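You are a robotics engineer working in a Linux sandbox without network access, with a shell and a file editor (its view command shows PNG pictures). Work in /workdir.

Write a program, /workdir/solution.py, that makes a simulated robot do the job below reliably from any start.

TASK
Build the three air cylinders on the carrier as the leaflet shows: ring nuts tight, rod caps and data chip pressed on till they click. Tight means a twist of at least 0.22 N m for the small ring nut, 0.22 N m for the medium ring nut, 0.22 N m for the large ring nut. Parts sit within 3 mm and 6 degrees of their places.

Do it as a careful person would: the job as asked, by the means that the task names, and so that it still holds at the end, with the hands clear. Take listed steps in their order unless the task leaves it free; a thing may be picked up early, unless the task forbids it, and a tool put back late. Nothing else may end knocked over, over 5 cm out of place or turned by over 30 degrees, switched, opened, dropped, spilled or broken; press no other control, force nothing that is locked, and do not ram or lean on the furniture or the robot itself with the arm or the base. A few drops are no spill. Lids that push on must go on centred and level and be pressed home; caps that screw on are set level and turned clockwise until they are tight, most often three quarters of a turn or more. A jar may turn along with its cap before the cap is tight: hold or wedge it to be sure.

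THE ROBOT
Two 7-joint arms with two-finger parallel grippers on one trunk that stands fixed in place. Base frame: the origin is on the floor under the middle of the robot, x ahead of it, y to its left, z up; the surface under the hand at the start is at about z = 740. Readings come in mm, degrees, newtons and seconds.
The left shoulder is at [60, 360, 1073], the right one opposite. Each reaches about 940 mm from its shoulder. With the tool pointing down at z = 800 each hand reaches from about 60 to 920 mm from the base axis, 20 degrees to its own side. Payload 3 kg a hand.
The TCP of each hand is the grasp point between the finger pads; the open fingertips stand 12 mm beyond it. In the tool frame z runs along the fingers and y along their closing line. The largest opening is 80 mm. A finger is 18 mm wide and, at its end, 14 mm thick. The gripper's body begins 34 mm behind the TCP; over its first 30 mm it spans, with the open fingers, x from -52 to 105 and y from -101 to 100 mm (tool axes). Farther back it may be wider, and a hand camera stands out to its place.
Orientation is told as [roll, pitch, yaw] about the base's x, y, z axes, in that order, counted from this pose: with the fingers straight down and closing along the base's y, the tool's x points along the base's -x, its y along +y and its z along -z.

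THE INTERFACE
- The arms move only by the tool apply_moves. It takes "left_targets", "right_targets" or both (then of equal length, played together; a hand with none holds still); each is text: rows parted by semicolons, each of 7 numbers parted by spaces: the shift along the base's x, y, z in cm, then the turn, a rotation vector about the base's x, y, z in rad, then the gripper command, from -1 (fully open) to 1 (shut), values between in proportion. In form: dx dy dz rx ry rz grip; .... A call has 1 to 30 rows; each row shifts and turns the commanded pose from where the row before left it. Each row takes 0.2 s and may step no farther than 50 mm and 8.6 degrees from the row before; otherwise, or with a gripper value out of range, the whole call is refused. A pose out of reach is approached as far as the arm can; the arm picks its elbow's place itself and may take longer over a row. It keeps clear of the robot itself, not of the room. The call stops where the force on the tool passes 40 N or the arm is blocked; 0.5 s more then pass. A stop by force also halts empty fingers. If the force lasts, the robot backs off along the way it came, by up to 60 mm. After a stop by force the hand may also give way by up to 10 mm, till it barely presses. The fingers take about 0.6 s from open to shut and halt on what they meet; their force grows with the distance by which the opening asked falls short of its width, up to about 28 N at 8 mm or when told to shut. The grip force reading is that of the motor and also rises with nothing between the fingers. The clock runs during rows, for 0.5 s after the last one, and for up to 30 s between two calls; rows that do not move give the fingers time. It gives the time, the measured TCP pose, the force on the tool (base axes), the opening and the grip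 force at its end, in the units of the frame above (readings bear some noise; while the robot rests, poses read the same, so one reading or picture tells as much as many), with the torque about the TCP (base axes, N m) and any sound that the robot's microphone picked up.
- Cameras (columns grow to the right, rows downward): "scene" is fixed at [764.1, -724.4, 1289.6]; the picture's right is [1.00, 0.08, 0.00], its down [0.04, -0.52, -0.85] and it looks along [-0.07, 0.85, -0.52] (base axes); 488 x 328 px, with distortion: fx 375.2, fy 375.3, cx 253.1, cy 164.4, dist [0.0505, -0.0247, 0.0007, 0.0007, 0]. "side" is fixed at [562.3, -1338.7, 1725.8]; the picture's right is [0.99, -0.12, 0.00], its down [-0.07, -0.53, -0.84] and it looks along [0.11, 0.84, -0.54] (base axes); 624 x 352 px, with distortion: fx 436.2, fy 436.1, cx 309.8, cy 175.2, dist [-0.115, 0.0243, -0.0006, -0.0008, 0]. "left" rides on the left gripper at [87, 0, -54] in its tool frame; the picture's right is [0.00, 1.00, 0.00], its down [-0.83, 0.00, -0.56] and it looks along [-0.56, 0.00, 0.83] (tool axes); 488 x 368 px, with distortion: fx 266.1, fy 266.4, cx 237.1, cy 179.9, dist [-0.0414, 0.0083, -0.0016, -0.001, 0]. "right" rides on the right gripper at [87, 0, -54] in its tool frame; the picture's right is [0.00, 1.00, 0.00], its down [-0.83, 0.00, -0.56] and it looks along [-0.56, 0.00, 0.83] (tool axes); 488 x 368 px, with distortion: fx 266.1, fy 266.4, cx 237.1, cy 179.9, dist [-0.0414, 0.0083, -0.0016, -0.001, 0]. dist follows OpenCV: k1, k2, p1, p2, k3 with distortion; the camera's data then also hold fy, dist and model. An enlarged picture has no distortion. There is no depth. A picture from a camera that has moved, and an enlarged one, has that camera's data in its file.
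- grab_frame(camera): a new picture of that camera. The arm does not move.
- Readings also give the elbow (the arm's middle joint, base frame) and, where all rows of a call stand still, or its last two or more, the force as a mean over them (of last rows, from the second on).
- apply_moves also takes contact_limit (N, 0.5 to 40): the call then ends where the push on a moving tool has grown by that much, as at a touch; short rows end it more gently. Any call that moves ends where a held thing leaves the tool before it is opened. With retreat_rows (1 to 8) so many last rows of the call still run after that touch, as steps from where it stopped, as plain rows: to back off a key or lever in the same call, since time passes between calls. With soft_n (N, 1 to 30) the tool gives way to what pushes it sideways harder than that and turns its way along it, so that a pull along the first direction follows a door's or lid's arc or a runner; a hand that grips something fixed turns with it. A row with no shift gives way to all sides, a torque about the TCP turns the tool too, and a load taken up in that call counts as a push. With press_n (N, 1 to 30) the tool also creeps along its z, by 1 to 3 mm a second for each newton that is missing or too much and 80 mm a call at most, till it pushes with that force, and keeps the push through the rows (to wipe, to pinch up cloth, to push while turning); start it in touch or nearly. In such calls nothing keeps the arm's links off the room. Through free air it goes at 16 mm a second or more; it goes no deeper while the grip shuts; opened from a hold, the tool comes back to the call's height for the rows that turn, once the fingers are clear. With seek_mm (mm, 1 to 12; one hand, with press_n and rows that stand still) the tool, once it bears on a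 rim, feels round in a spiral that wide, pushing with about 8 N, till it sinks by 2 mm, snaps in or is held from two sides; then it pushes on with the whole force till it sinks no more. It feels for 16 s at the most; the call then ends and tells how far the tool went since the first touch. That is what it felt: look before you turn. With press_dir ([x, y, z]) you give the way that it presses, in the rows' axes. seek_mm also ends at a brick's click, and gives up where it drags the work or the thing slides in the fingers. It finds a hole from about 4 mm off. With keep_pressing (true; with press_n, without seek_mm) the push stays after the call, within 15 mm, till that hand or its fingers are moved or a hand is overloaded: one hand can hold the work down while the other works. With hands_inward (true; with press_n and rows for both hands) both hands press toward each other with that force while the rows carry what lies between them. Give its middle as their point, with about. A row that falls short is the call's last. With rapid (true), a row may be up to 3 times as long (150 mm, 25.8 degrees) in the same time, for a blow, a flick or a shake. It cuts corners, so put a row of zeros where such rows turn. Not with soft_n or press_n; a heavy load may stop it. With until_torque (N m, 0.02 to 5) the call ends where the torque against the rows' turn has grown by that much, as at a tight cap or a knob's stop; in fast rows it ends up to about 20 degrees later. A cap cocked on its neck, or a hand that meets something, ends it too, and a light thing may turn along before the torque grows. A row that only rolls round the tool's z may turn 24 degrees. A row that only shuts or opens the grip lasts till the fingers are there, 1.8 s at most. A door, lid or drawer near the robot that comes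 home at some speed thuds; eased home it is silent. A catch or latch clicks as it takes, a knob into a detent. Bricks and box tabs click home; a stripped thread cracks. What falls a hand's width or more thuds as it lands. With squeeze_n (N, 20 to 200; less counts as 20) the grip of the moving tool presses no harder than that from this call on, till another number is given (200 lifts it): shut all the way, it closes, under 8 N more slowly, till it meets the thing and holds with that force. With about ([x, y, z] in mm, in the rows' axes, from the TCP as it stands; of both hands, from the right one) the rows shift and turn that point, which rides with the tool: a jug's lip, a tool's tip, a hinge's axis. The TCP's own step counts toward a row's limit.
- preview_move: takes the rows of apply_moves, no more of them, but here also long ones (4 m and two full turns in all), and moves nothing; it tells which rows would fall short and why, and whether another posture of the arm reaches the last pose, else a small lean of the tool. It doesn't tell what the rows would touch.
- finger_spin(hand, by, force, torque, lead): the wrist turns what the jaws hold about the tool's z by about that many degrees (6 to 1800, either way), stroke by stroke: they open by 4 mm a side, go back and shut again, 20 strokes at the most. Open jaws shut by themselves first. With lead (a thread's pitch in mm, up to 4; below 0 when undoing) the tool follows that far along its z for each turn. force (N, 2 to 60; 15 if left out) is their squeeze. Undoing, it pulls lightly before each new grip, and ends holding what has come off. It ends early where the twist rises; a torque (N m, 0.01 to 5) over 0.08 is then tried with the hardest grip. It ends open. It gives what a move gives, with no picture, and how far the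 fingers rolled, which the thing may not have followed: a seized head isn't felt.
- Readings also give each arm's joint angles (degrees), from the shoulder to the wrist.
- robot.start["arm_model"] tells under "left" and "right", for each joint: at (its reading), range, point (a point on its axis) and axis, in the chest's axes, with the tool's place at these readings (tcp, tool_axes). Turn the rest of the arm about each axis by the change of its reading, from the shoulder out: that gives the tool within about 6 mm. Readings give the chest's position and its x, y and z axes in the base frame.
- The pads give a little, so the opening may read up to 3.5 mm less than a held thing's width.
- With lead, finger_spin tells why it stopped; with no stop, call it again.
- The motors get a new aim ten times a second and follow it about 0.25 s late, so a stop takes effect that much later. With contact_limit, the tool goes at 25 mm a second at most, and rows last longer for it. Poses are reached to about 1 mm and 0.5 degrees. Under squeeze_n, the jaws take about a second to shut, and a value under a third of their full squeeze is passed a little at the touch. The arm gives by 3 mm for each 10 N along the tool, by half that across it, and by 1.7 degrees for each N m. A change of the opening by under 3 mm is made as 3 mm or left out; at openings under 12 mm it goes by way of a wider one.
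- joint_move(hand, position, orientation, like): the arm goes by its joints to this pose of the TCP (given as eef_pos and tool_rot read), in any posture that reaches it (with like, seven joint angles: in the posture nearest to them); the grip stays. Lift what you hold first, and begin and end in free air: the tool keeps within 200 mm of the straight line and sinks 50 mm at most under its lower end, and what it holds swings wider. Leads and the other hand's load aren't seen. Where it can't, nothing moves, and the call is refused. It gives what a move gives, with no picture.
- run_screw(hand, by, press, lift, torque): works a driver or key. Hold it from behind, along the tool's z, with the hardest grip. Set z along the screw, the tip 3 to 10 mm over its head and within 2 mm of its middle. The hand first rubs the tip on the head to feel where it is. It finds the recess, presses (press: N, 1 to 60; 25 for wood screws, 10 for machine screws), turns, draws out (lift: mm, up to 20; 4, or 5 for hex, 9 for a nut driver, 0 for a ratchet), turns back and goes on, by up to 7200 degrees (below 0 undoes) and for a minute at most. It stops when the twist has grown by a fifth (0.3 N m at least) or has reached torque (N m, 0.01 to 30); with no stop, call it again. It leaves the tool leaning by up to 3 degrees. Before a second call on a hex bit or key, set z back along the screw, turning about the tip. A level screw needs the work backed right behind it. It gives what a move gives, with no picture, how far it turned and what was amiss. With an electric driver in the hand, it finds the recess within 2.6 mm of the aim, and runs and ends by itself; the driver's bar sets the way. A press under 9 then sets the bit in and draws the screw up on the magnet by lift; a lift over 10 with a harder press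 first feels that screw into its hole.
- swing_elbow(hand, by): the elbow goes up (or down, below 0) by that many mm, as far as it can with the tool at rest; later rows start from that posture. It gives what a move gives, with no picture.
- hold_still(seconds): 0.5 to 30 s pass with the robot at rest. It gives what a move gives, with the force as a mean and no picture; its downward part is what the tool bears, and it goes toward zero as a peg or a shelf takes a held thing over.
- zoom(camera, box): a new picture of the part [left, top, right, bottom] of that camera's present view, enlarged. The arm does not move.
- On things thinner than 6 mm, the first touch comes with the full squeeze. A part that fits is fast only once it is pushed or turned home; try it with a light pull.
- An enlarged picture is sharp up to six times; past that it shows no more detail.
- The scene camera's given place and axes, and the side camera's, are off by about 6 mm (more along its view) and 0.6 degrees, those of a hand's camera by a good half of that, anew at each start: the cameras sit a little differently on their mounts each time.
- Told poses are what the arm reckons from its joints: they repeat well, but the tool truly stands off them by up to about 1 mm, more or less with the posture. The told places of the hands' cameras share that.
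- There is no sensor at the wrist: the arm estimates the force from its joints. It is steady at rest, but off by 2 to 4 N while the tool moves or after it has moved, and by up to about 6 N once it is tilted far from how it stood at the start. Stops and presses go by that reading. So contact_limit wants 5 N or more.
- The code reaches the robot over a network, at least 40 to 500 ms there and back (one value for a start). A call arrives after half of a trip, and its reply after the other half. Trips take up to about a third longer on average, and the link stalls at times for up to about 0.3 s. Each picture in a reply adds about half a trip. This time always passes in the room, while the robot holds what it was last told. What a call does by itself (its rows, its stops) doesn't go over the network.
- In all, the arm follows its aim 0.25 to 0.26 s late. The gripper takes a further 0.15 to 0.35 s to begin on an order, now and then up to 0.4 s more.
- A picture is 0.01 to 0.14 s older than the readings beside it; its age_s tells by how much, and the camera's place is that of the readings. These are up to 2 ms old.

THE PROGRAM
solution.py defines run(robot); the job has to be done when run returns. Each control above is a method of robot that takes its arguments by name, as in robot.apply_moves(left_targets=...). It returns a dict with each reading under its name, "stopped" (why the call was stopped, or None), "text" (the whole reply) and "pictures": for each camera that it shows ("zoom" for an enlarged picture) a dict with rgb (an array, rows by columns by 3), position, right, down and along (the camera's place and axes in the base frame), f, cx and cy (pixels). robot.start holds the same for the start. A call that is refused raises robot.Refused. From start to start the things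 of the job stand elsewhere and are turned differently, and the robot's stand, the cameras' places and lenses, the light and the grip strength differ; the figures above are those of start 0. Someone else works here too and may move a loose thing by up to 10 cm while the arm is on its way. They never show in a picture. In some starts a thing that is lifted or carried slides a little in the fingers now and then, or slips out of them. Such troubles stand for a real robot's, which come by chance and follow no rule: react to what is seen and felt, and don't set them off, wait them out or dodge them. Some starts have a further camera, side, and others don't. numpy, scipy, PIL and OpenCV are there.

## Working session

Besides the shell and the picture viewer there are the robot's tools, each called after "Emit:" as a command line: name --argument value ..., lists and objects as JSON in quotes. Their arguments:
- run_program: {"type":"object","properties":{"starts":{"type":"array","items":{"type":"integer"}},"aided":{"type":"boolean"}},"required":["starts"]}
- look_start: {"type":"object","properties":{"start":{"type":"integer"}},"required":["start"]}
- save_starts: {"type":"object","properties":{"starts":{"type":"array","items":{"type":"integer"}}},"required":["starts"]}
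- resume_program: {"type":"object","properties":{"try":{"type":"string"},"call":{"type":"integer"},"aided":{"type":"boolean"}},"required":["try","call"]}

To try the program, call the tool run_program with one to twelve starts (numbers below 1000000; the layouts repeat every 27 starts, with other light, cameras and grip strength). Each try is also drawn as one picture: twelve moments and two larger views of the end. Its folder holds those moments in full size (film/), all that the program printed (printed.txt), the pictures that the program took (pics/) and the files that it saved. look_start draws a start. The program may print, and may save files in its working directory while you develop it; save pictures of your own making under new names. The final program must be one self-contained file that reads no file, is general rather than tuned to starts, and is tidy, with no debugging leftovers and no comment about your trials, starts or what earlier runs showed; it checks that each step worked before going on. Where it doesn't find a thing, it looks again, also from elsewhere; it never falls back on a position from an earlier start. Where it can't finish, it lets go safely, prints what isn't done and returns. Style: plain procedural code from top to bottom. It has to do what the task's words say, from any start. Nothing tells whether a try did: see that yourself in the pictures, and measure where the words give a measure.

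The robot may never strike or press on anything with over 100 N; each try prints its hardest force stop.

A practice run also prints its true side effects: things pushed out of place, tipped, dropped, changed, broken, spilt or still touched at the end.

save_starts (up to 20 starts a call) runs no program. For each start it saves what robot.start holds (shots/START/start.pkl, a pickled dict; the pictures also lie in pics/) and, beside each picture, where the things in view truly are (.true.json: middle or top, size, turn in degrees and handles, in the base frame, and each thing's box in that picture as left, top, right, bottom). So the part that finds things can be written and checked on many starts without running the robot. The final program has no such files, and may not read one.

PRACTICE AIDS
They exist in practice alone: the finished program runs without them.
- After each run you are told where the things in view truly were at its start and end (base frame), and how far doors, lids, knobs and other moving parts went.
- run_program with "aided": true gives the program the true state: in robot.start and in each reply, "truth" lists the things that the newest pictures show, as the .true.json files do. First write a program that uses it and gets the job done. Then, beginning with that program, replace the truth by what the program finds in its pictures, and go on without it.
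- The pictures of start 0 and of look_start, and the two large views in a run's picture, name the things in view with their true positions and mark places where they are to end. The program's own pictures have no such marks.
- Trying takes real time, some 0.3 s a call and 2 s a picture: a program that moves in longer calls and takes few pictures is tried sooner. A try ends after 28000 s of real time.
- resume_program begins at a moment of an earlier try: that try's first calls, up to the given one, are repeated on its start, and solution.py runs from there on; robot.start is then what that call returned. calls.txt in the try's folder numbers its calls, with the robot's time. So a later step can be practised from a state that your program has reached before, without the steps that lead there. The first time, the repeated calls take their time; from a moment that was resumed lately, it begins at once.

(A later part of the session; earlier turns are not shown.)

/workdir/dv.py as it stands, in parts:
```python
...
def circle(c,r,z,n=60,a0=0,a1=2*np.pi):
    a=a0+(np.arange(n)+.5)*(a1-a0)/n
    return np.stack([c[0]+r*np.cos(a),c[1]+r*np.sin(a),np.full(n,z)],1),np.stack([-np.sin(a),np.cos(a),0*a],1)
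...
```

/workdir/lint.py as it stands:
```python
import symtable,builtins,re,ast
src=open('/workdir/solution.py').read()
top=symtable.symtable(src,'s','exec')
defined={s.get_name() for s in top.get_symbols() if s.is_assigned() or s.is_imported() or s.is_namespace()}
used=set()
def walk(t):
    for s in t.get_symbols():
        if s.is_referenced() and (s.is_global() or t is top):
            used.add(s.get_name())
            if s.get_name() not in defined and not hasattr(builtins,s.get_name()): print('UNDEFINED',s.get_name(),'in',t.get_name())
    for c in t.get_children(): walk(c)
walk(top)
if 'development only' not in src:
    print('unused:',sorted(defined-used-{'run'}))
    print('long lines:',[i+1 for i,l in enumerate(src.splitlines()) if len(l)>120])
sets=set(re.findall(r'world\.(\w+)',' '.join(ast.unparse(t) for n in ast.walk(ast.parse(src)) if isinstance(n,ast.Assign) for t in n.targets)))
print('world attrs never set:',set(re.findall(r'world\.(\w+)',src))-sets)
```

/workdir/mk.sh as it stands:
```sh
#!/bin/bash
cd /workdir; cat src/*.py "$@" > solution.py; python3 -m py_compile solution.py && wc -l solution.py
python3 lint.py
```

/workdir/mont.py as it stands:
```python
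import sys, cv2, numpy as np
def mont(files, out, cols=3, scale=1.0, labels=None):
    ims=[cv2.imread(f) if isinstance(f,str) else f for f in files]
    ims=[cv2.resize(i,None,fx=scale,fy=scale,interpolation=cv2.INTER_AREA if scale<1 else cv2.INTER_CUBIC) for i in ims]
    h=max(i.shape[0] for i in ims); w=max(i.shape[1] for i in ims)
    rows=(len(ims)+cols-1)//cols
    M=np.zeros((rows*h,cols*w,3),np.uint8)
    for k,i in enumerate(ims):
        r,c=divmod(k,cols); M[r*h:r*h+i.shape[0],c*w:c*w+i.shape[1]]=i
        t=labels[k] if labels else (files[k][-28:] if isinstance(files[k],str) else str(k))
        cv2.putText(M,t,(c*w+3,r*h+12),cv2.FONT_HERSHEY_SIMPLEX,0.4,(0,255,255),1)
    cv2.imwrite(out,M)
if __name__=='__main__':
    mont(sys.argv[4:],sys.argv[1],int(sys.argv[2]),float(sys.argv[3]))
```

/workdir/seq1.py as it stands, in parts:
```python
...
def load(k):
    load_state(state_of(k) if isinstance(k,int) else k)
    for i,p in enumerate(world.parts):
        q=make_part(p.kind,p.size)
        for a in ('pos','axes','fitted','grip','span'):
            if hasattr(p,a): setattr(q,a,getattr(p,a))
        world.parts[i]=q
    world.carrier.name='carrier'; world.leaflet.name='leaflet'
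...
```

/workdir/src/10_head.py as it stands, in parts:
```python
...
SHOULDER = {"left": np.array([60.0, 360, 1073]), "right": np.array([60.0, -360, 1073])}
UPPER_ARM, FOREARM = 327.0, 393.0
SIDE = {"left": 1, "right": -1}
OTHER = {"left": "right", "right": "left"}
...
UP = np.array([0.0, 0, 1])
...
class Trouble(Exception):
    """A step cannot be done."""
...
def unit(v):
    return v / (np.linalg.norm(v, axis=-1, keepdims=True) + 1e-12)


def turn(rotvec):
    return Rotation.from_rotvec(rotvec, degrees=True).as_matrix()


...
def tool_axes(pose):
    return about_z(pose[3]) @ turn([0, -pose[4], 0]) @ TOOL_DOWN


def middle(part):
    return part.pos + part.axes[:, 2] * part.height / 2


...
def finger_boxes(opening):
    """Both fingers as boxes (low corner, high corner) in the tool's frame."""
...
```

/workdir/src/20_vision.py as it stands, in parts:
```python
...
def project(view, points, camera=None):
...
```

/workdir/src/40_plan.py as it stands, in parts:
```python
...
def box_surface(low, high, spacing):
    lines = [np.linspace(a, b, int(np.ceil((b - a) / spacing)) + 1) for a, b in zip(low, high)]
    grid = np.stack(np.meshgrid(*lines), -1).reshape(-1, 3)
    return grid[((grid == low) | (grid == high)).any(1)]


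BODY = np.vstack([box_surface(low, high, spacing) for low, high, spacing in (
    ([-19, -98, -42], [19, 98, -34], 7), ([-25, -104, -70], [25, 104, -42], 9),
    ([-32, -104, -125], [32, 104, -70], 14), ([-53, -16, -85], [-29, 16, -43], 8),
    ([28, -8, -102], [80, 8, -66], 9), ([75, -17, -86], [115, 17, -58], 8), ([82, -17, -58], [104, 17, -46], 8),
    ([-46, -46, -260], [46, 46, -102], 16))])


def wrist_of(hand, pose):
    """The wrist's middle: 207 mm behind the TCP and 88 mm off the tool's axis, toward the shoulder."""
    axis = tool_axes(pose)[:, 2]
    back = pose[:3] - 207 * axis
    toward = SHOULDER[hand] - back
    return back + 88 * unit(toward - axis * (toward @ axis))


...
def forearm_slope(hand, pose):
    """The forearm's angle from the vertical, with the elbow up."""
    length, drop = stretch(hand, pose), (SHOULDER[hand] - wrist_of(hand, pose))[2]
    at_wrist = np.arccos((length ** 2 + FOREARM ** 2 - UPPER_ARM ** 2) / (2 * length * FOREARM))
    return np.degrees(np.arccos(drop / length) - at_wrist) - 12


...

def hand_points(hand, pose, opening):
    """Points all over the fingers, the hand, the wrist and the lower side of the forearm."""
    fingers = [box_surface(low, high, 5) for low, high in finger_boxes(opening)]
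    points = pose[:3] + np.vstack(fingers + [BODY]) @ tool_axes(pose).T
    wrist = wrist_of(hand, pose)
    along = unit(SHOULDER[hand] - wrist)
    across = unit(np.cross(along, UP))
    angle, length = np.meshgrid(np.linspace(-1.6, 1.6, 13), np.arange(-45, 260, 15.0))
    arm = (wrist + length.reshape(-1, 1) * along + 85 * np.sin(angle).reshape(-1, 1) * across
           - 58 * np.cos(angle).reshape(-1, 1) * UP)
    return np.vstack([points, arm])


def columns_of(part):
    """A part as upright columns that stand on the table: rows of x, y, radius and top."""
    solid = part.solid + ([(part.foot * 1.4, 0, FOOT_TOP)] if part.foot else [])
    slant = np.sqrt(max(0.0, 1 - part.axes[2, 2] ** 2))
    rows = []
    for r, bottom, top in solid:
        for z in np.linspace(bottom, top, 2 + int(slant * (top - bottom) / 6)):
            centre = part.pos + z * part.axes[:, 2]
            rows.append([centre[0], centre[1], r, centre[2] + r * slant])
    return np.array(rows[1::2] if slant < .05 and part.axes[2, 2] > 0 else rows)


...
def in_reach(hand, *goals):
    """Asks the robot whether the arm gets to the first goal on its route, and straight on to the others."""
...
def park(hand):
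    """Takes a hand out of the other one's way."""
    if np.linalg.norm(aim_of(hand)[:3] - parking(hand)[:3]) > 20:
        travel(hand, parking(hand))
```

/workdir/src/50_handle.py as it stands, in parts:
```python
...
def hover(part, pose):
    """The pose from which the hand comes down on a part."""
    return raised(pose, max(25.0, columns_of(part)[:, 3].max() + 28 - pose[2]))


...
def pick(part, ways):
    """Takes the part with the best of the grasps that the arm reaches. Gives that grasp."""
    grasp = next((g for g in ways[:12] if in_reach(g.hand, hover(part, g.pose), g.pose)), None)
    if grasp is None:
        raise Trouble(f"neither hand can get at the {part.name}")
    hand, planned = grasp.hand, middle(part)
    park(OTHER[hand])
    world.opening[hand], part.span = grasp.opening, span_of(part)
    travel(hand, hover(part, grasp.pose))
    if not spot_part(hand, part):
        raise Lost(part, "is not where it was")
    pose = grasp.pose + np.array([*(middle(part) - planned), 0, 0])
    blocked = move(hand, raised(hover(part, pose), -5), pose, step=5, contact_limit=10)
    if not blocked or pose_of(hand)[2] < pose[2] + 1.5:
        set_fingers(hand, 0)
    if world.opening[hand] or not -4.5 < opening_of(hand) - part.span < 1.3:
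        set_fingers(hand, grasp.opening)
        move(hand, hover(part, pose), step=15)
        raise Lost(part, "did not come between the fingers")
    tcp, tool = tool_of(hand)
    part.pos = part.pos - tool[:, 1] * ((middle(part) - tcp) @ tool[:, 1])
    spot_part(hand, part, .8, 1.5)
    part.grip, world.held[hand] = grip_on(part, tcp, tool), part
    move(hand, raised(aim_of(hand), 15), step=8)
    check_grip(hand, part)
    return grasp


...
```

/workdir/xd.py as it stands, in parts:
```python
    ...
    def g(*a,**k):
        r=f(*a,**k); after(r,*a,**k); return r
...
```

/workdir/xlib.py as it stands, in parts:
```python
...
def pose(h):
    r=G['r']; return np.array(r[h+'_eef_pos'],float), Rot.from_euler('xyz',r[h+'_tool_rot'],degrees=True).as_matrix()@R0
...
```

View /tmp/m.png

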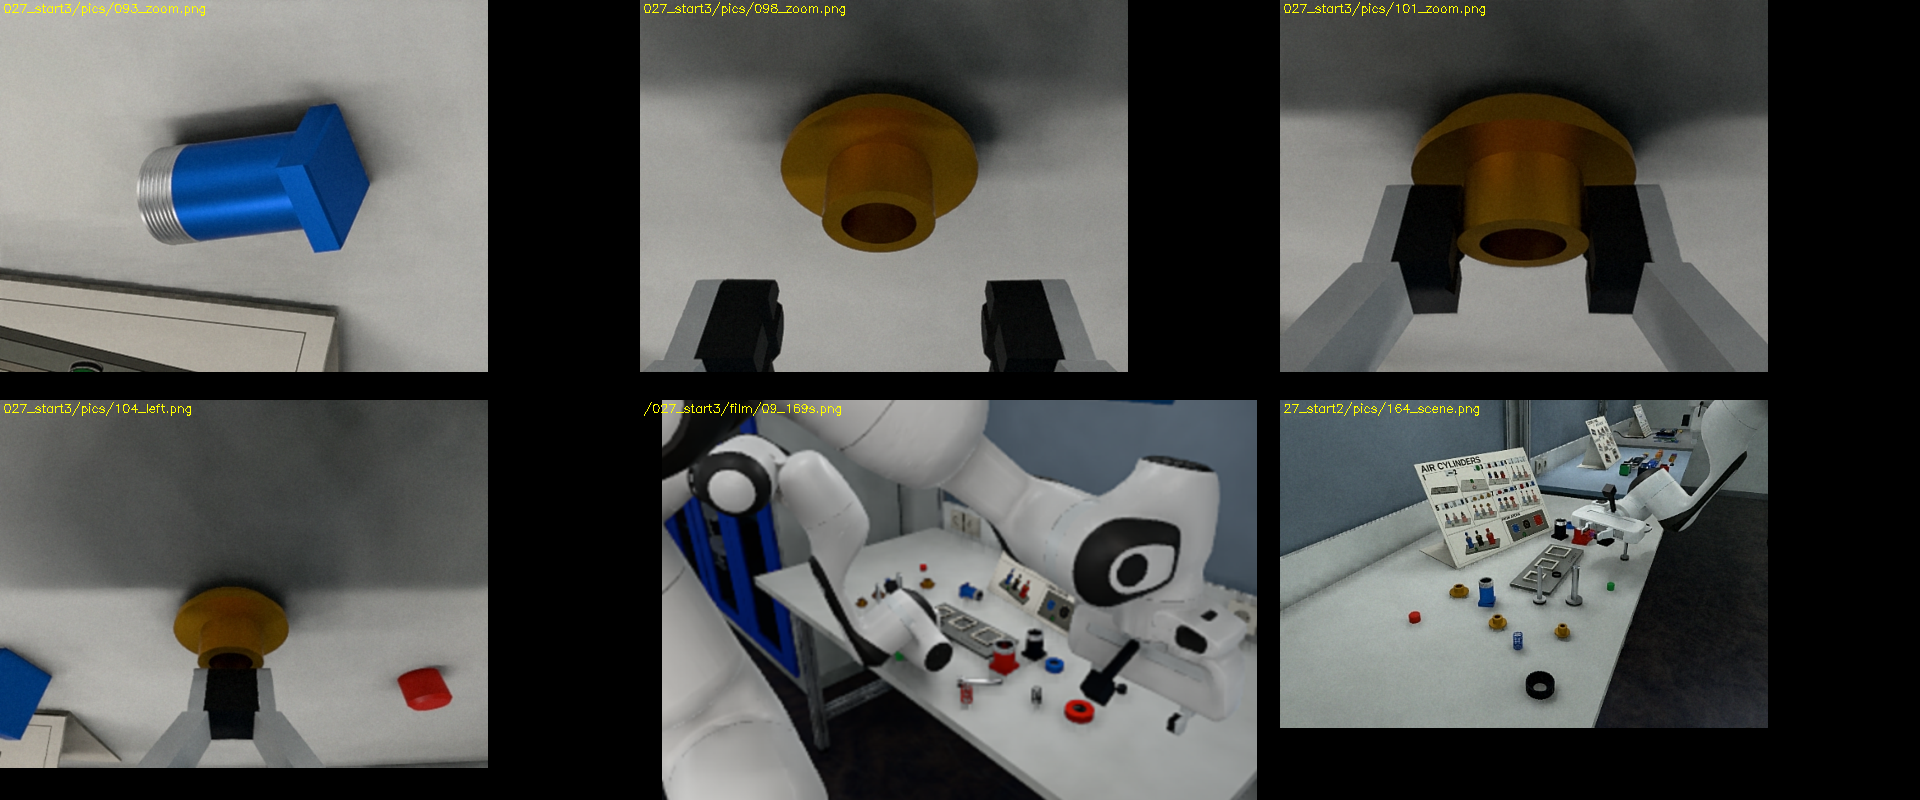

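```bash
cd /workdir && python3 - <<'E'
import cv2
from mont import mont
a=cv2.imread('runs/027_start3/film/09_169s.png'); b=cv2.imread('runs/027_start2/pics/164_scene.png'); c=cv2.imread('start0/pics/000_side.png')
print(a.shape)
a=cv2.resize(a[100:340,80:400],None,fx=3,fy=3,interpolation=cv2.INTER_CUBIC)
b=cv2.resize(b[0:220,220:488],None,fx=3.3,fy=3.3,interpolation=cv2.INTER_CUBIC)
mont([a,b],'/tmp/m.png',2)
E
ls runs/027_start2/film; python3 - <<'E'
import pickle
s=pickle.load(open('/workdir/shots/0/start.pkl','rb'))
import pprint; pprint.pprint(s['arm_model']['left'],width=200)
E
```

```text
(400, 640, 3)
00_0s.png
01_19s.png
02_40s.png
03_53s.png
04_69s.png
05_93s.png
06_110s.png
07_139s.png
08_160s.png
09_185s.png
10_209s.png
11_227s.png
{'at': [5.57, 4.9, -0.71, 116.9, 0.06, 58.2, 4.84],
 'axis': [[0.0, 0.0, -1.0], [0.0971, 0.9953, 0.0], [-0.0851, 0.0083, -0.9963], [0.0848, 0.9964, 0.0011], [-0.8469, 0.0716, 0.527], [0.0843, 0.9964, 0.0002], [-0.0001, -0.0002, 1.0]],
 'point': [[60.0, 360.0, 0.0], [60.0, 360.0, 0.0], [86.9, 357.4, 314.8], [168.8, 350.4, 307.8], [537.3, 319.2, 175.6], [537.3, 319.2, 175.6], [625.0, 311.8, 68.6]],
 'range': [[-164.0, 164.0], [-99.0, 99.0], [-164.0, 164.0], [6.0, 174.0], [-164.0, 164.0], [-33.0, 179.0], [-209.0, 119.0]],
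 'slides': [False, False, False, False, False, False, False],
 'tcp': [625.0, 311.8, -31.4],
 'tool_axes': [[-1.0, -0.0001, -0.0001], [-0.0001, 1.0, 0.0002], [0.0001, 0.0002, -1.0]]}
```

View /tmp/m.png

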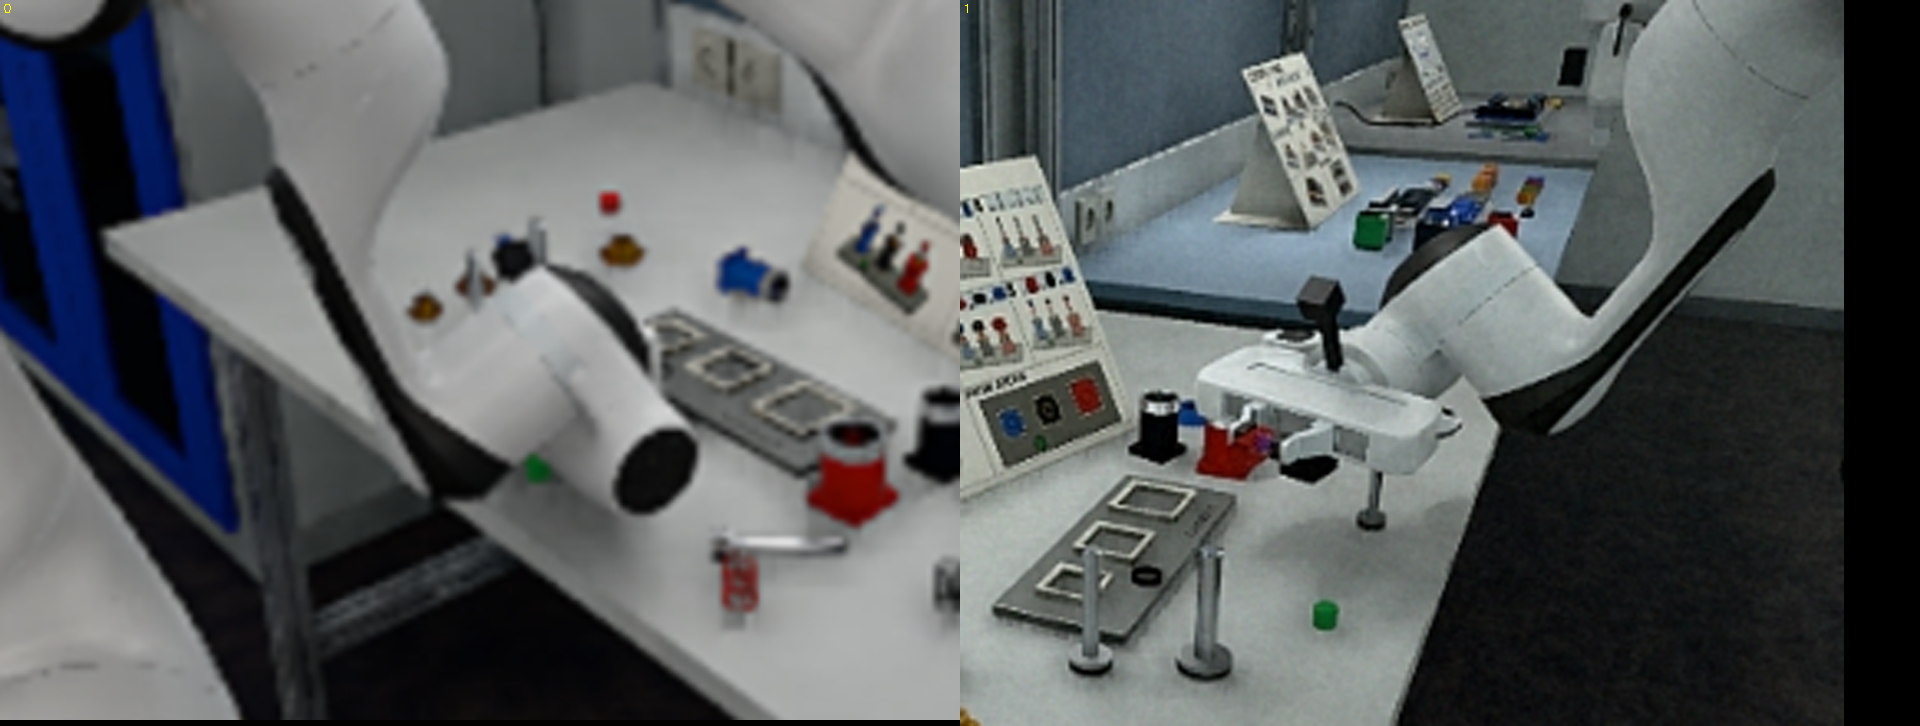

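```bash
cd /workdir && cat off.py | head -30; cat > fk1.py <<'E'
import re,glob,pickle,numpy as np
exec(''.join(open(f).read() for f in sorted(glob.glob('src/*.py'))))
np.set_printoptions(precision=2,suppress=True,linewidth=200)
M=pickle.load(open('shots/0/start.pkl','rb'))['arm_model']
def fk(h,j):
    m=M[h]; pts=np.array(m['point']+[m['tcp']],float); ax=np.array(m['axis']+[m['tool_axes'][2]],float)
    for i in range(7):
        R=turn(ax[i]*(j[i]-m['at'][i])); pts[i+1:]=pts[i]+(pts[i+1:]-pts[i])@R.T; ax[i+1:]=ax[i+1:]@R.T
    return pts+[0,0,1073],ax
rows=[]
for f in glob.glob('runs/0[12]*/log.txt'):
    for l in open(f):
        m=re.match(r'(PICKED|LETGO) (left|right) .*t=\S+ \[([^\]]*)\].*j=\[([^\]]*)\]',l)
        if m: rows.append((m[2],np.array(m[3].split(),float),np.array(m[4].split(','),float)))
print(len(rows))
if __name__=='__main__':
  for h,p,j in rows:
    if len(p)==5 and abs(p[4])>20:
        pts,ax=fk(h,j)
        w,along,across=forearm_of(h,p)
        print(h,p.round(),j,'tcp',round(np.linalg.norm(pts[7]-p[:3])),'dW',(w-pts[5]).round(),'along',np.degrees(np.arccos(along@ax[4])).round(),'across',np.degrees(np.arccos(across@ax[5])).round())
E
python3 - <<'E'
import re
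s=open('/workdir/src/30_motion.py').read()
old=s[s.index('def hand_points'):s.index('def columns_of')]
new='''def forearm_of(hand, pose):
    """The wrist's middle, the way from there to the elbow, and the wrist's axis toward the forearm's spine."""
    axis, slope = tool_axes(pose)[:, 2], np.radians(forearm_slope(hand, pose))
    level = unit((SHOULDER[hand] - wrist_of(hand, pose)) * [1, 1, 0])
    along, normal = level * np.sin(slope) + UP * np.cos(slope), np.cross(axis, level * np.sin(slope) + UP * np.cos(slope))
    across = unit(normal * np.sign(normal @ np.cross(level, UP)) + .1 * np.cross(level, UP))
    return pose[:3] - 207 * axis + 88 * unit(np.cross(across, axis)), along, -SIDE[hand] * across


''' + old
open('/workdir/src/30_motion.py','w').write(s.replace(old,new))
E
python3 fk1.py
```

```text
import sys,pickle,json,glob,copy,time
exec(''.join(open(f).read() for f in sorted(glob.glob('/workdir/src/*.py'))))
np.set_printoptions(precision=2,suppress=True,linewidth=200)
def load_state(path):
    d,_,_=pickle.load(open('/workdir/runs/'+path,'rb')); vars(world).update(d)
def disk_view(path,hand,opening=44.):
    j=json.load(open(path[:-4]+'.json')); j['rgb']=cv2.imread(path)[:,:,::-1].copy()
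    u,_,vt=np.linalg.svd(np.array([j['right'],j['down'],j['along']],float)); A=u@vt; e=np.array(j['position'],float)
    L=world.lens[hand]
    v=SimpleNamespace(rgb=j['rgb'],hand=hand,told=(e,A),f=np.array([j['f'],j.get('fy',j['f'])]),dist=j.get('dist'),centre=np.array([j['cx'],j['cy']])-.5,opening=opening)
    v.tool=A.T@L.told[1]@L.tool; v.tcp=e+A.T@L.told[1]@(L.tcp-L.told[0])
    v.eye,v.axes=mounted(v,world.mount[hand]); return v
def draw(view,pts,col=(0,255,0),im=None,scale=1):
    if im is None: im=cv2.resize(np.ascontiguousarray(view.rgb[:,:,::-1]),None,fx=scale,fy=scale,interpolation=cv2.INTER_CUBIC)
    for u,v in (project(view,pts)+.5)*scale-.5: cv2.circle(im,(int(u*16),int(v*16)),12,col,-1,cv2.LINE_AA,4)
    return im
39Traceback (most recent call last):
  File "<stdin>", line 3, in <module>
ValueError: substring not found
Traceback (most recent call last):
  File "/workdir/fk1.py", line 20, in <module>
    w,along,across=forearm_of(h,p)
                   ^^^^^^^^^^
NameError: name 'forearm_of' is not defined. Did you mean: 'forearm_slope'?
```

```bash
cd /workdir && python3 - <<'E'
s=open('/workdir/src/40_plan.py').read()
old=s[s.index('def hand_points'):s.index('def columns_of')]
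new='''def forearm_of(hand, pose):
    """The wrist's middle, the way from there to the elbow, and the wrist's axis toward the forearm's spine."""
    axis, slope = tool_axes(pose)[:, 2], np.radians(forearm_slope(hand, pose))
    level = unit((SHOULDER[hand] - wrist_of(hand, pose)) * [1, 1, 0])
    along, normal = level * np.sin(slope) + UP * np.cos(slope), np.cross(axis, level * np.sin(slope) + UP * np.cos(slope))
    across = unit(normal * np.sign(normal @ np.cross(level, UP)) + .1 * np.cross(level, UP))
    return pose[:3] - 207 * axis + 88 * unit(np.cross(across, axis)), along, -SIDE[hand] * across


''' + old
open('/workdir/src/40_plan.py','w').write(s.replace(old,new))
E
sed -i "s#glob.glob('runs/0\[12\]\*/log.txt')#glob.glob('runs/0*/log.txt')+glob.glob('runs/0*/printed.txt')#" fk1.py; python3 fk1.py
```

```text
39
left [ 599.  260.  832. -100.  -85.] [ 36.  48.  -4. 104. -66.  93. -28.] tcp 9 dW [16.  2. 10.] along 7.0 across 171.0
left [ 599.   35.  832. -136.  -85.] [ 47.  50.   4.  99. -86.  90. -31.] tcp 6 dW [12. -4.  3.] along 8.0 across 171.0
left [ 907.  556.  773. -163.  -32.] [ -22.   79.   18.   47.  -34.   25. -159.] tcp 9 dW [ -0. -14.  -5.] along 6.0 across 168.0
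left [744. 453. 788.  48. -32.] [-14.  67.   3.  52.  16.  88.  31.] tcp 10 dW [-0.  3. -2.] along 2.0 across 177.0
left [ 601.  214.  833. -105.  -85.] [ 33.  49.   4. 101. -71.  98. -27.] tcp 4 dW [12.  0.  6.] along 8.0 across 171.0
left [ 601.   -9.  831. -139.  -85.] [ 47.  53.   6.  93. -89.  91. -33.] tcp 9 dW [ 2. -8.  1.] along 9.0 across 171.0
left [662. 400. 791.  64. -52.] [-16.  54.   1.  81.  36.  86.  32.] tcp 3 dW [ 1. -4. -1.] along 3.0 across 176.0
left [ 631.  229.  832. -118.  -85.] [ 34.  46.  -1. 108. -82.  87. -26.] tcp 7 dW [12. -6.  9.] along 8.0 across 171.0
left [601. 589. 831. -82. -85.] [ 16.  48. -21. 108. -71.  76. -29.] tcp 2 dW [14.  3.  4.] along 15.0 across 168.0
left [ 647.  153.  895. -109.  -85.] [ 52.  50. -16.  92. -62.  91. -41.] tcp 8 dW [17.  0. 13.] along 11.0 across 169.0
```

```bash
cd /workdir && python3 - <<'E'
s=open('/workdir/src/40_plan.py').read()
old=s[s.index('def forearm_of'):s.index('def columns_of')]
new='''def forearm_of(hand, pose):
    """The wrist's middle and the forearm's axes: toward the elbow, toward the side of its spine, and across."""
    axis, slope = tool_axes(pose)[:, 2], np.radians(forearm_slope(hand, pose))
    level = unit((SHOULDER[hand] - wrist_of(hand, pose)) * [1, 1, 0])
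    along, left = level * np.sin(slope) + UP * np.cos(slope), np.cross(level, UP)
    hinge = np.cross(axis, along)
    hinge = unit(hinge * np.sign(hinge @ left) + .1 * left)
    wrist = pose[:3] - 207 * axis + 88 * unit(np.cross(hinge, axis))
    return wrist, np.array([along, -SIDE[hand] * hinge, np.cross(along, hinge)])


def hand_points(hand, pose, opening):
    """Points all over the fingers, the hand, the wrist and the forearm."""
    fingers = [box_surface(low, high, 5) for low, high in finger_boxes(opening)]
    wrist, axes = forearm_of(hand, pose)
    return np.vstack([pose[:3] + np.vstack(fingers + [BODY]) @ tool_axes(pose).T, wrist + WRIST @ axes])


'''
s=s.replace(old,new)
s=s.replace('''    ([-46, -46, -260], [46, 46, -102], 16))])
''','''    ([-46, -46, -295], [46, 46, -102], 14))])
WRIST = np.vstack([[[r * np.cos(a), y, r * np.sin(a)] for a in np.arange(0, 6.2, .26) for r, y in
                    [(54, y) for y in range(-54, 115, 14)] + [(r, y) for r in (20, 38) for y in (-60, 116)]],
                   box_surface([0, 55, -46], [200, 128, 46], 15)])
''')
open('/workdir/src/40_plan.py','w').write(s)
E
cat > ov1.py <<'E'
import json,glob
exec(''.join(open(f).read() for f in sorted(glob.glob('src/*.py'))))
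from mont import mont
def ov(path,items,scale=3,box=None):
    j=json.load(open(path[:-4]+'.json')); im=cv2.imread(path)
    v=SimpleNamespace(eye=np.array(j['position']),axes=np.array([j['right'],j['down'],j['along']]),f=np.array([j['f'],j.get('fy',j['f'])]),dist=j.get('dist'),centre=np.array([j['cx'],j['cy']])-.5)
    im=cv2.resize(im,None,fx=scale,fy=scale,interpolation=cv2.INTER_CUBIC)
    for h,p in items:
        for u,w in (project(v,hand_points(h,np.array(p,float),30))+.5)*scale: cv2.circle(im,(int(u),int(w)),1,(0,0,255),-1)
    return im if box is None else im[box[1]*scale:box[3]*scale,box[0]*scale:box[2]*scale]
a=ov('runs/027_start2/pics/164_scene.png',[('left',[646.7,153.1,864.7,-109,-85])],3,(200,0,488,240))
b=ov('start0/pics/000_scene.png',[('right',[500.6,-166.1,1074.2,0,0]),('left',[625,311.9,1041.4,0,0])],3,(0,0,320,240))
mont([a,b],'/tmp/m.png',2)
E
python3 ov1.py
```

```text
(no output)
```

View /tmp/m.png

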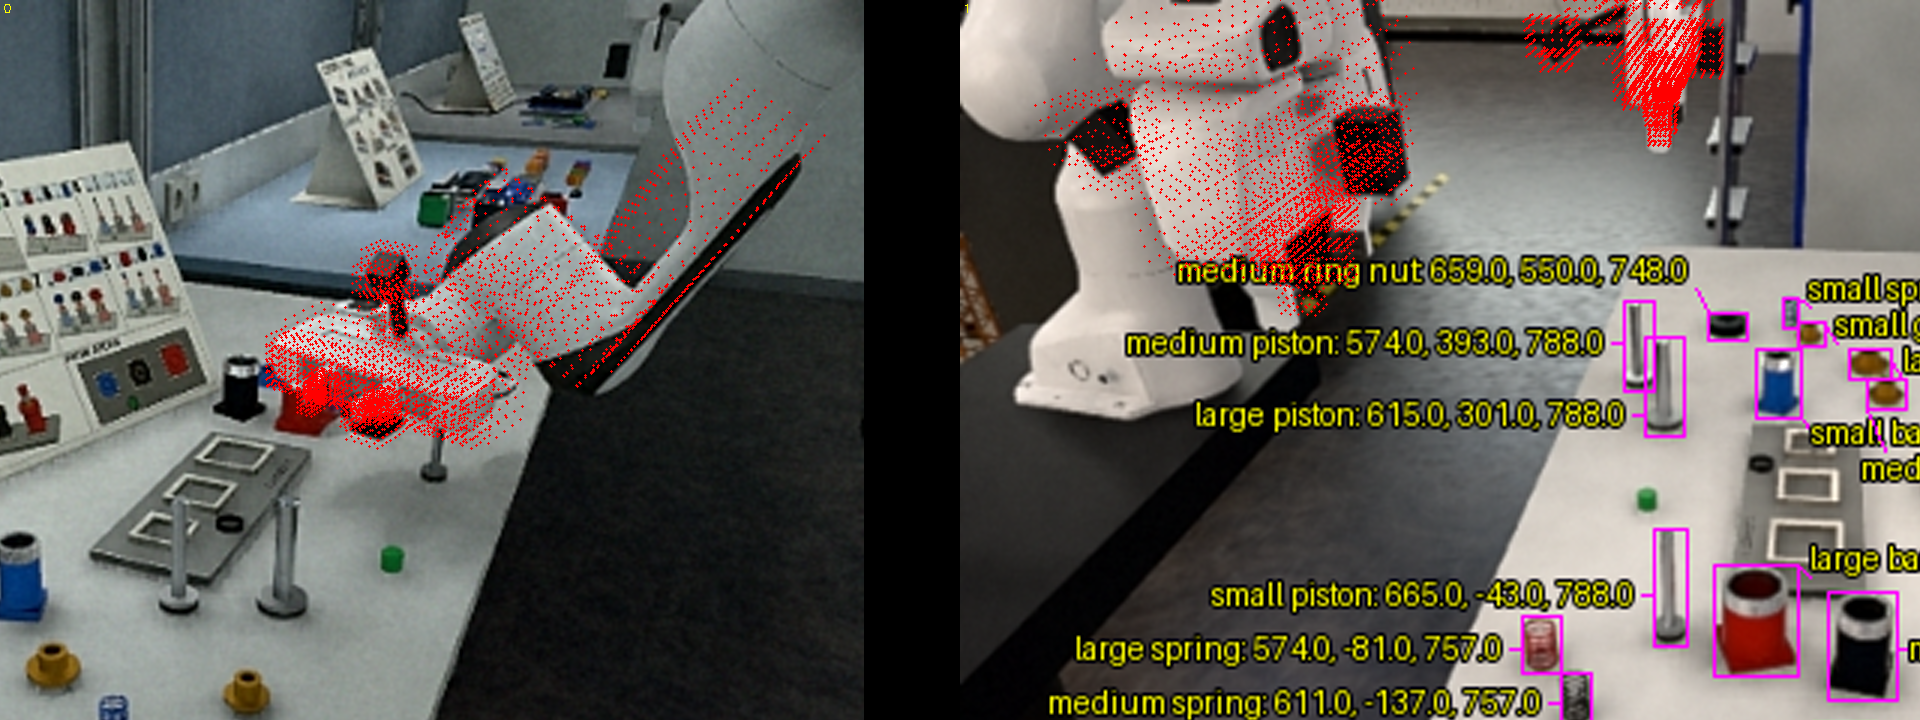

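```bash
cd /workdir && python3 - <<'E'
s=open('/workdir/src/40_plan.py').read()
s=s.replace('''[(54, y) for y in range(-54, 115, 14)] + [(r, y) for r in (20, 38) for y in (-60, 116)]],
                   box_surface([0, 55, -46], [200, 128, 46], 15)])''','''[(56, y) for y in range(-56, 127, 14)] + [(r, y) for r in (20, 40) for y in (-62, 130)]],
                   box_surface([0, 55, -46], [200, 135, 46], 15)])''')
open('/workdir/src/40_plan.py','w').write(s)
s=open('/workdir/src/50_handle.py').read()
old='''    grasp = next((g for g in ways[:12] if in_reach(g.hand, hover(part, g.pose), g.pose)), None)
    if grasp is None:
        raise Trouble(f"neither hand can get at the {part.name}")
    hand, planned = grasp.hand, middle(part)
    park(OTHER[hand])
'''
new='''    for grasp in ways[:12]:
        park(OTHER[grasp.hand])
        if in_reach(grasp.hand, hover(part, grasp.pose), grasp.pose):
            break
    else:
        raise Trouble(f"neither hand can get at the {part.name}")
    hand, planned = grasp.hand, middle(part)
'''
assert old in s
open('/workdir/src/50_handle.py','w').write(s.replace(old,new))
E
cat seq1.py; nproc
```

```text
exec(open('/workdir/off.py').read())
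import os
def state_of(k):
    for d in ('018','011','020'):
        f=f'{d}_start{k}/state_survey.pkl'
        if os.path.exists('/workdir/runs/'+f): return f
def load(k):
    load_state(state_of(k) if isinstance(k,int) else k)
    for i,p in enumerate(world.parts):
        q=make_part(p.kind,p.size)
        for a in ('pos','axes','fitted','grip','span'):
            if hasattr(p,a): setattr(q,a,getattr(p,a))
        world.parts[i]=q
    world.carrier.name='carrier'; world.leaflet.name='leaflet'
if __name__=='__main__':
  for k in [int(a) for a in sys.argv[1:]]:
    load(k); line=[]; t=time.time(); fit=[]
    for part in world.parts:
        w=grasps(part)
        if not w: line.append('NONE '+part.name)
        else:
            g=w[0]
            if g.room<8 or not g.direct: line.append(f'{part.name[0]}{part.kind.split()[-1]}:{g.hand[0]} p{g.pose[4]:.0f} w{winding(g.hand,g.pose):.0f} r{g.room:.0f} s{stretch(g.hand,g.pose):.0f}'+(f' o{g.opening-part.width:.0f}' if g.opening-part.width>16.1 else ''))
        pose=np.array([*place_of(part,DEPTH[part.kind][0]+part.hold),0,0])
        c=obstacles(part,*[p for p in world.parts if p.fitted])
        pts=hand_points('left',pose,part.width+10); pts=pts[pts[:,2]>world.table+45]
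        r=clearance(pts,c)
        if r<10: fit.append(f'{part.name} {r:.0f}')
        part.pos,part.axes,part.fitted=place_of(part,SEAT[part.kind]),world.carrier.axes,True
    print(k,f'{time.time()-t:.0f}s','; '.join(line),'| FIT',fit,flush=True)
2
```

```bash
cd /workdir && (python3 seq1.py $(seq 0 13) > /tmp/a.txt &  python3 seq1.py $(seq 14 26) > /tmp/b.txt; wait); cat /tmp/a.txt /tmp/b.txt | grep -c NONE; cut -c1-260 /tmp/a.txt /tmp/b.txt; ./mk.sh dev.py xd.py
```

```text
0
0 4s mbarrel:r p12 w0 r20 s678; snut:r p0 w-16 r28 s680; lnut:r p0 w-40 r29 s553; scap:r p0 w-0 r30 s568; mcap:r p0 w-0 r30 s660; lcap:l p-42 w-176 r25 s705 | FIT []
1 4s mbarrel:r p0 w-0 r30 s697; snut:r p22 w-0 r27 s691; lnut:r p0 w-0 r30 s601; mcap:r p0 w-0 r30 s689; lcap:l p27 w-0 r26 s707 | FIT []
2 4s mbarrel:r p12 w-0 r17 s683; lbarrel:r p0 w-0 r28 s655; lbush:l p22 w-16 r29 s705; snut:r p0 w-0 r24 s694; lnut:r p0 w24 r28 s594; scap:r p0 w-24 r25 s620; mcap:r p0 w-0 r30 s590; lcap:l p-42 w-176 r27 s711 | FIT []
3 4s sbarrel:l p12 w0 r24 s705; mbarrel:r p12 w-8 r20 s682; mspring:r p0 w-0 r23 s560; lbush:l p12 w-0 r30 s684; snut:r p0 w-0 r30 s694; lnut:r p0 w-0 r30 s573; mcap:r p0 w-0 r30 s695; lcap:l p-42 w-176 r27 s711 | FIT []
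4 6s dchip:r p-12 w-64 r17 s676; sbarrel:l p22 w-0 r22 s706; mbarrel:r p0 w32 r29 s683; snut:r p0 w-0 r30 s694; lnut:r p0 w-0 r30 s595; scap:r p0 w-0 r30 s472; mcap:r p12 w0 r30 s675; lcap:l p12 w0 r30 s683 | FIT []
5 4s mbarrel:r p0 w-0 r30 s679; mspring:r p0 w56 r13 s591; snut:r p-32 w-184 r16 s709; lnut:r p0 w-0 r26 s589; scap:r p0 w-0 r30 s512; mcap:r p0 w-0 r30 s638 | FIT []
6 4s mbarrel:r p12 w-0 r15 s703; mspring:r p0 w-0 r30 s658; snut:r p22 w-0 r27 s698; lnut:r p0 w-0 r30 s585; mcap:r p22 w-0 r28 s703 | FIT []
7 4s mbarrel:r p12 w-0 r24 s702; snut:r p0 w-0 r23 s666; lnut:r p0 w-0 r30 s609; mcap:r p0 w-0 r30 s676; lcap:l p-50 w-200 r6 s710 | FIT []
8 4s mbarrel:r p12 w-0 r24 s692; mspring:r p0 w-8 r29 s671; snut:r p0 w-0 r30 s676; lnut:r p0 w-0 r30 s580; mcap:r p12 w-8 r30 s703 | FIT []
9 4s mbarrel:r p0 w-0 r30 s692; snut:r p22 w0 r29 s705; lnut:r p0 w-32 r28 s578; scap:r p0 w-56 r24 s602; mcap:r p0 w-0 r30 s584 | FIT []
10 4s mbarrel:r p12 w-0 r15 s677; lbarrel:r p0 w-0 r30 s636; mspring:r p0 w-0 r30 s685; snut:r p27 w0 r27 s713; lnut:r p0 w-0 r30 s593; mcap:r p0 w-0 r30 s704; lcap:l p27 w-32 r28 s704 | FIT []
11 12s dchip:l p0 w-128 r2 s575; mbarrel:l p32 w-0 r17 s715; lbush:l p12 w0 r30 s704; snut:r p12 w-0 r30 s675; lnut:r p0 w-0 r30 s559; mcap:r p12 w-0 r30 s707 | FIT []
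12 4s mbarrel:r p22 w-24 r19 s698; snut:r p0 w-0 r30 s677; lnut:r p0 w-0 r30 s556; scap:r p0 w-0 r30 s614; mcap:r p12 w-0 r30 s674; lcap:l p27 w0 r28 s714 | FIT []
13 4s sbarrel:l p12 w-8 r24 s694; mbarrel:r p0 w56 r19 s665; mspring:r p0 w-0 r30 s674; snut:r p27 w-16 r24 s704; lnut:r p0 w-0 r30 s594; mcap:r p0 w-0 r30 s708; lcap:l p12 w-0 r30 s699 | FIT ['small barrel 6', 'large barrel 7']
14 4s mspring:r p0 w-8 r29 s676; lbush:l p22 w-16 r27 s694; snut:r p0 w-0 r26 s696; lnut:r p0 w-0 r30 s609; mcap:r p0 w-0 r30 s635 | FIT []
15 3s mbarrel:r p27 w-0 r17 s706; snut:r p27 w-0 r27 s710; lnut:r p0 w-0 r30 s609; mcap:r p12 w-0 r30 s674 | FIT []
16 5s dchip:l p0 w80 r7 s531; mbarrel:r p32 w-0 r17 s706; mspring:r p0 w-56 r25 s704; lbush:l p22 w-8 r13 s710; snut:r p0 w-0 r28 s700; lnut:r p0 w-0 r30 s605; mcap:r p12 w-0 r30 s708 | FIT []
17 3s sbarrel:l p12 w0 r24 s683; mbarrel:l p32 w0 r17 s708; snut:r p22 w24 r29 s706; lnut:r p0 w-0 r30 s583; mcap:r p0 w-0 r30 s678 | FIT []
18 4s mbarrel:l p-42 w-176 r17 s713; mspring:r p12 w-32 r12 s707; snut:r p12 w-24 r24 s696; lnut:r p0 w16 r30 s552; scap:r p0 w-0 r30 s589; mcap:r p12 w-0 r30 s674 | FIT []
19 4s mbarrel:r p0 w-0 r29 s695; mspring:r p0 w-0 r22 s570; snut:r p12 w-16 r25 s704; lnut:r p0 w-0 r30 s613; scap:r p0 w-0 r30 s505; mcap:r p0 w-0 r30 s676 | FIT []
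20 4s mbarrel:r p0 w-0 r30 s711; mspring:r p0 w-24 r25 s593; snut:r p0 w-24 r26 s670; lnut:r p0 w-0 r30 s555; mcap:r p0 w-0 r30 s647; lcap:l p12 w0 r30 s694 | FIT []
21 4s mbarrel:r p12 w-8 r15 s682; mspring:r p0 w-0 r30 s623; lbush:l p12 w0 r30 s697; snut:r p0 w-0 r30 s674; lnut:r p0 w-0 r30 s562; mcap:r p22 w-0 r28 s693; lcap:l p27 w0 r28 s707 | FIT []
22 4s sbarrel:l p12 w0 r24 s700; mbarrel:r p0 w-0 r29 s710; mspring:r p0 w-72 r26 s650; lbush:l p22 w0 r20 s695; snut:r p0 w-0 r30 s686; lnut:r p0 w8 r28 s568; scap:r p0 w-0 r30 s542; mcap:r p0 w-0 r30 s668 | FIT []
23 4s mbarrel:r p12 w0 r17 s680; lbush:l p27 w0 r29 s705; snut:r p0 w-0 r30 s687; lnut:r p0 w-24 r30 s607; mcap:r p0 w-0 r30 s635 | FIT []
24 4s mbarrel:r p12 w-0 r23 s691; snut:r p27 w-0 r14 s703; lnut:r p0 w-0 r30 s615; mcap:r p0 w-0 r30 s658 | FIT []
25 4s mbarrel:r p12 w-16 r24 s702; mspring:r p0 w-0 r30 s682; snut:r p12 w-0 r25 s706; lnut:r p0 w-0 r30 s624; mcap:r p0 w-0 r30 s678 | FIT []
26 4s mspring:r p27 w-24 r11 s676; lbush:l p27 w-0 r28 s706; snut:r p0 w-0 r30 s679; lnut:r p0 w-0 r30 s600; scap:r p0 w-0 r30 s488; mcap:r p12 w-0 r23 s693 | FIT []
1713 solution.py
world attrs never set: set()<string>:664: RuntimeWarning: invalid value encountered in arccos
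```

```bash
cd /workdir && python3 - <<'E'
s=open('/workdir/src/40_plan.py').read()
old='''    at_wrist = np.arccos((length ** 2 + FOREARM ** 2 - UPPER_ARM ** 2) / (2 * length * FOREARM))'''
new='''    at_wrist = np.arccos(min(1.0, (length ** 2 + FOREARM ** 2 - UPPER_ARM ** 2) / (2 * length * FOREARM)))'''
assert old in s
open('/workdir/src/40_plan.py','w').write(s.replace(old,new))
E
./mk.sh dev.py xd.py
```

```text
1713 solution.py
world attrs never set: set()
```

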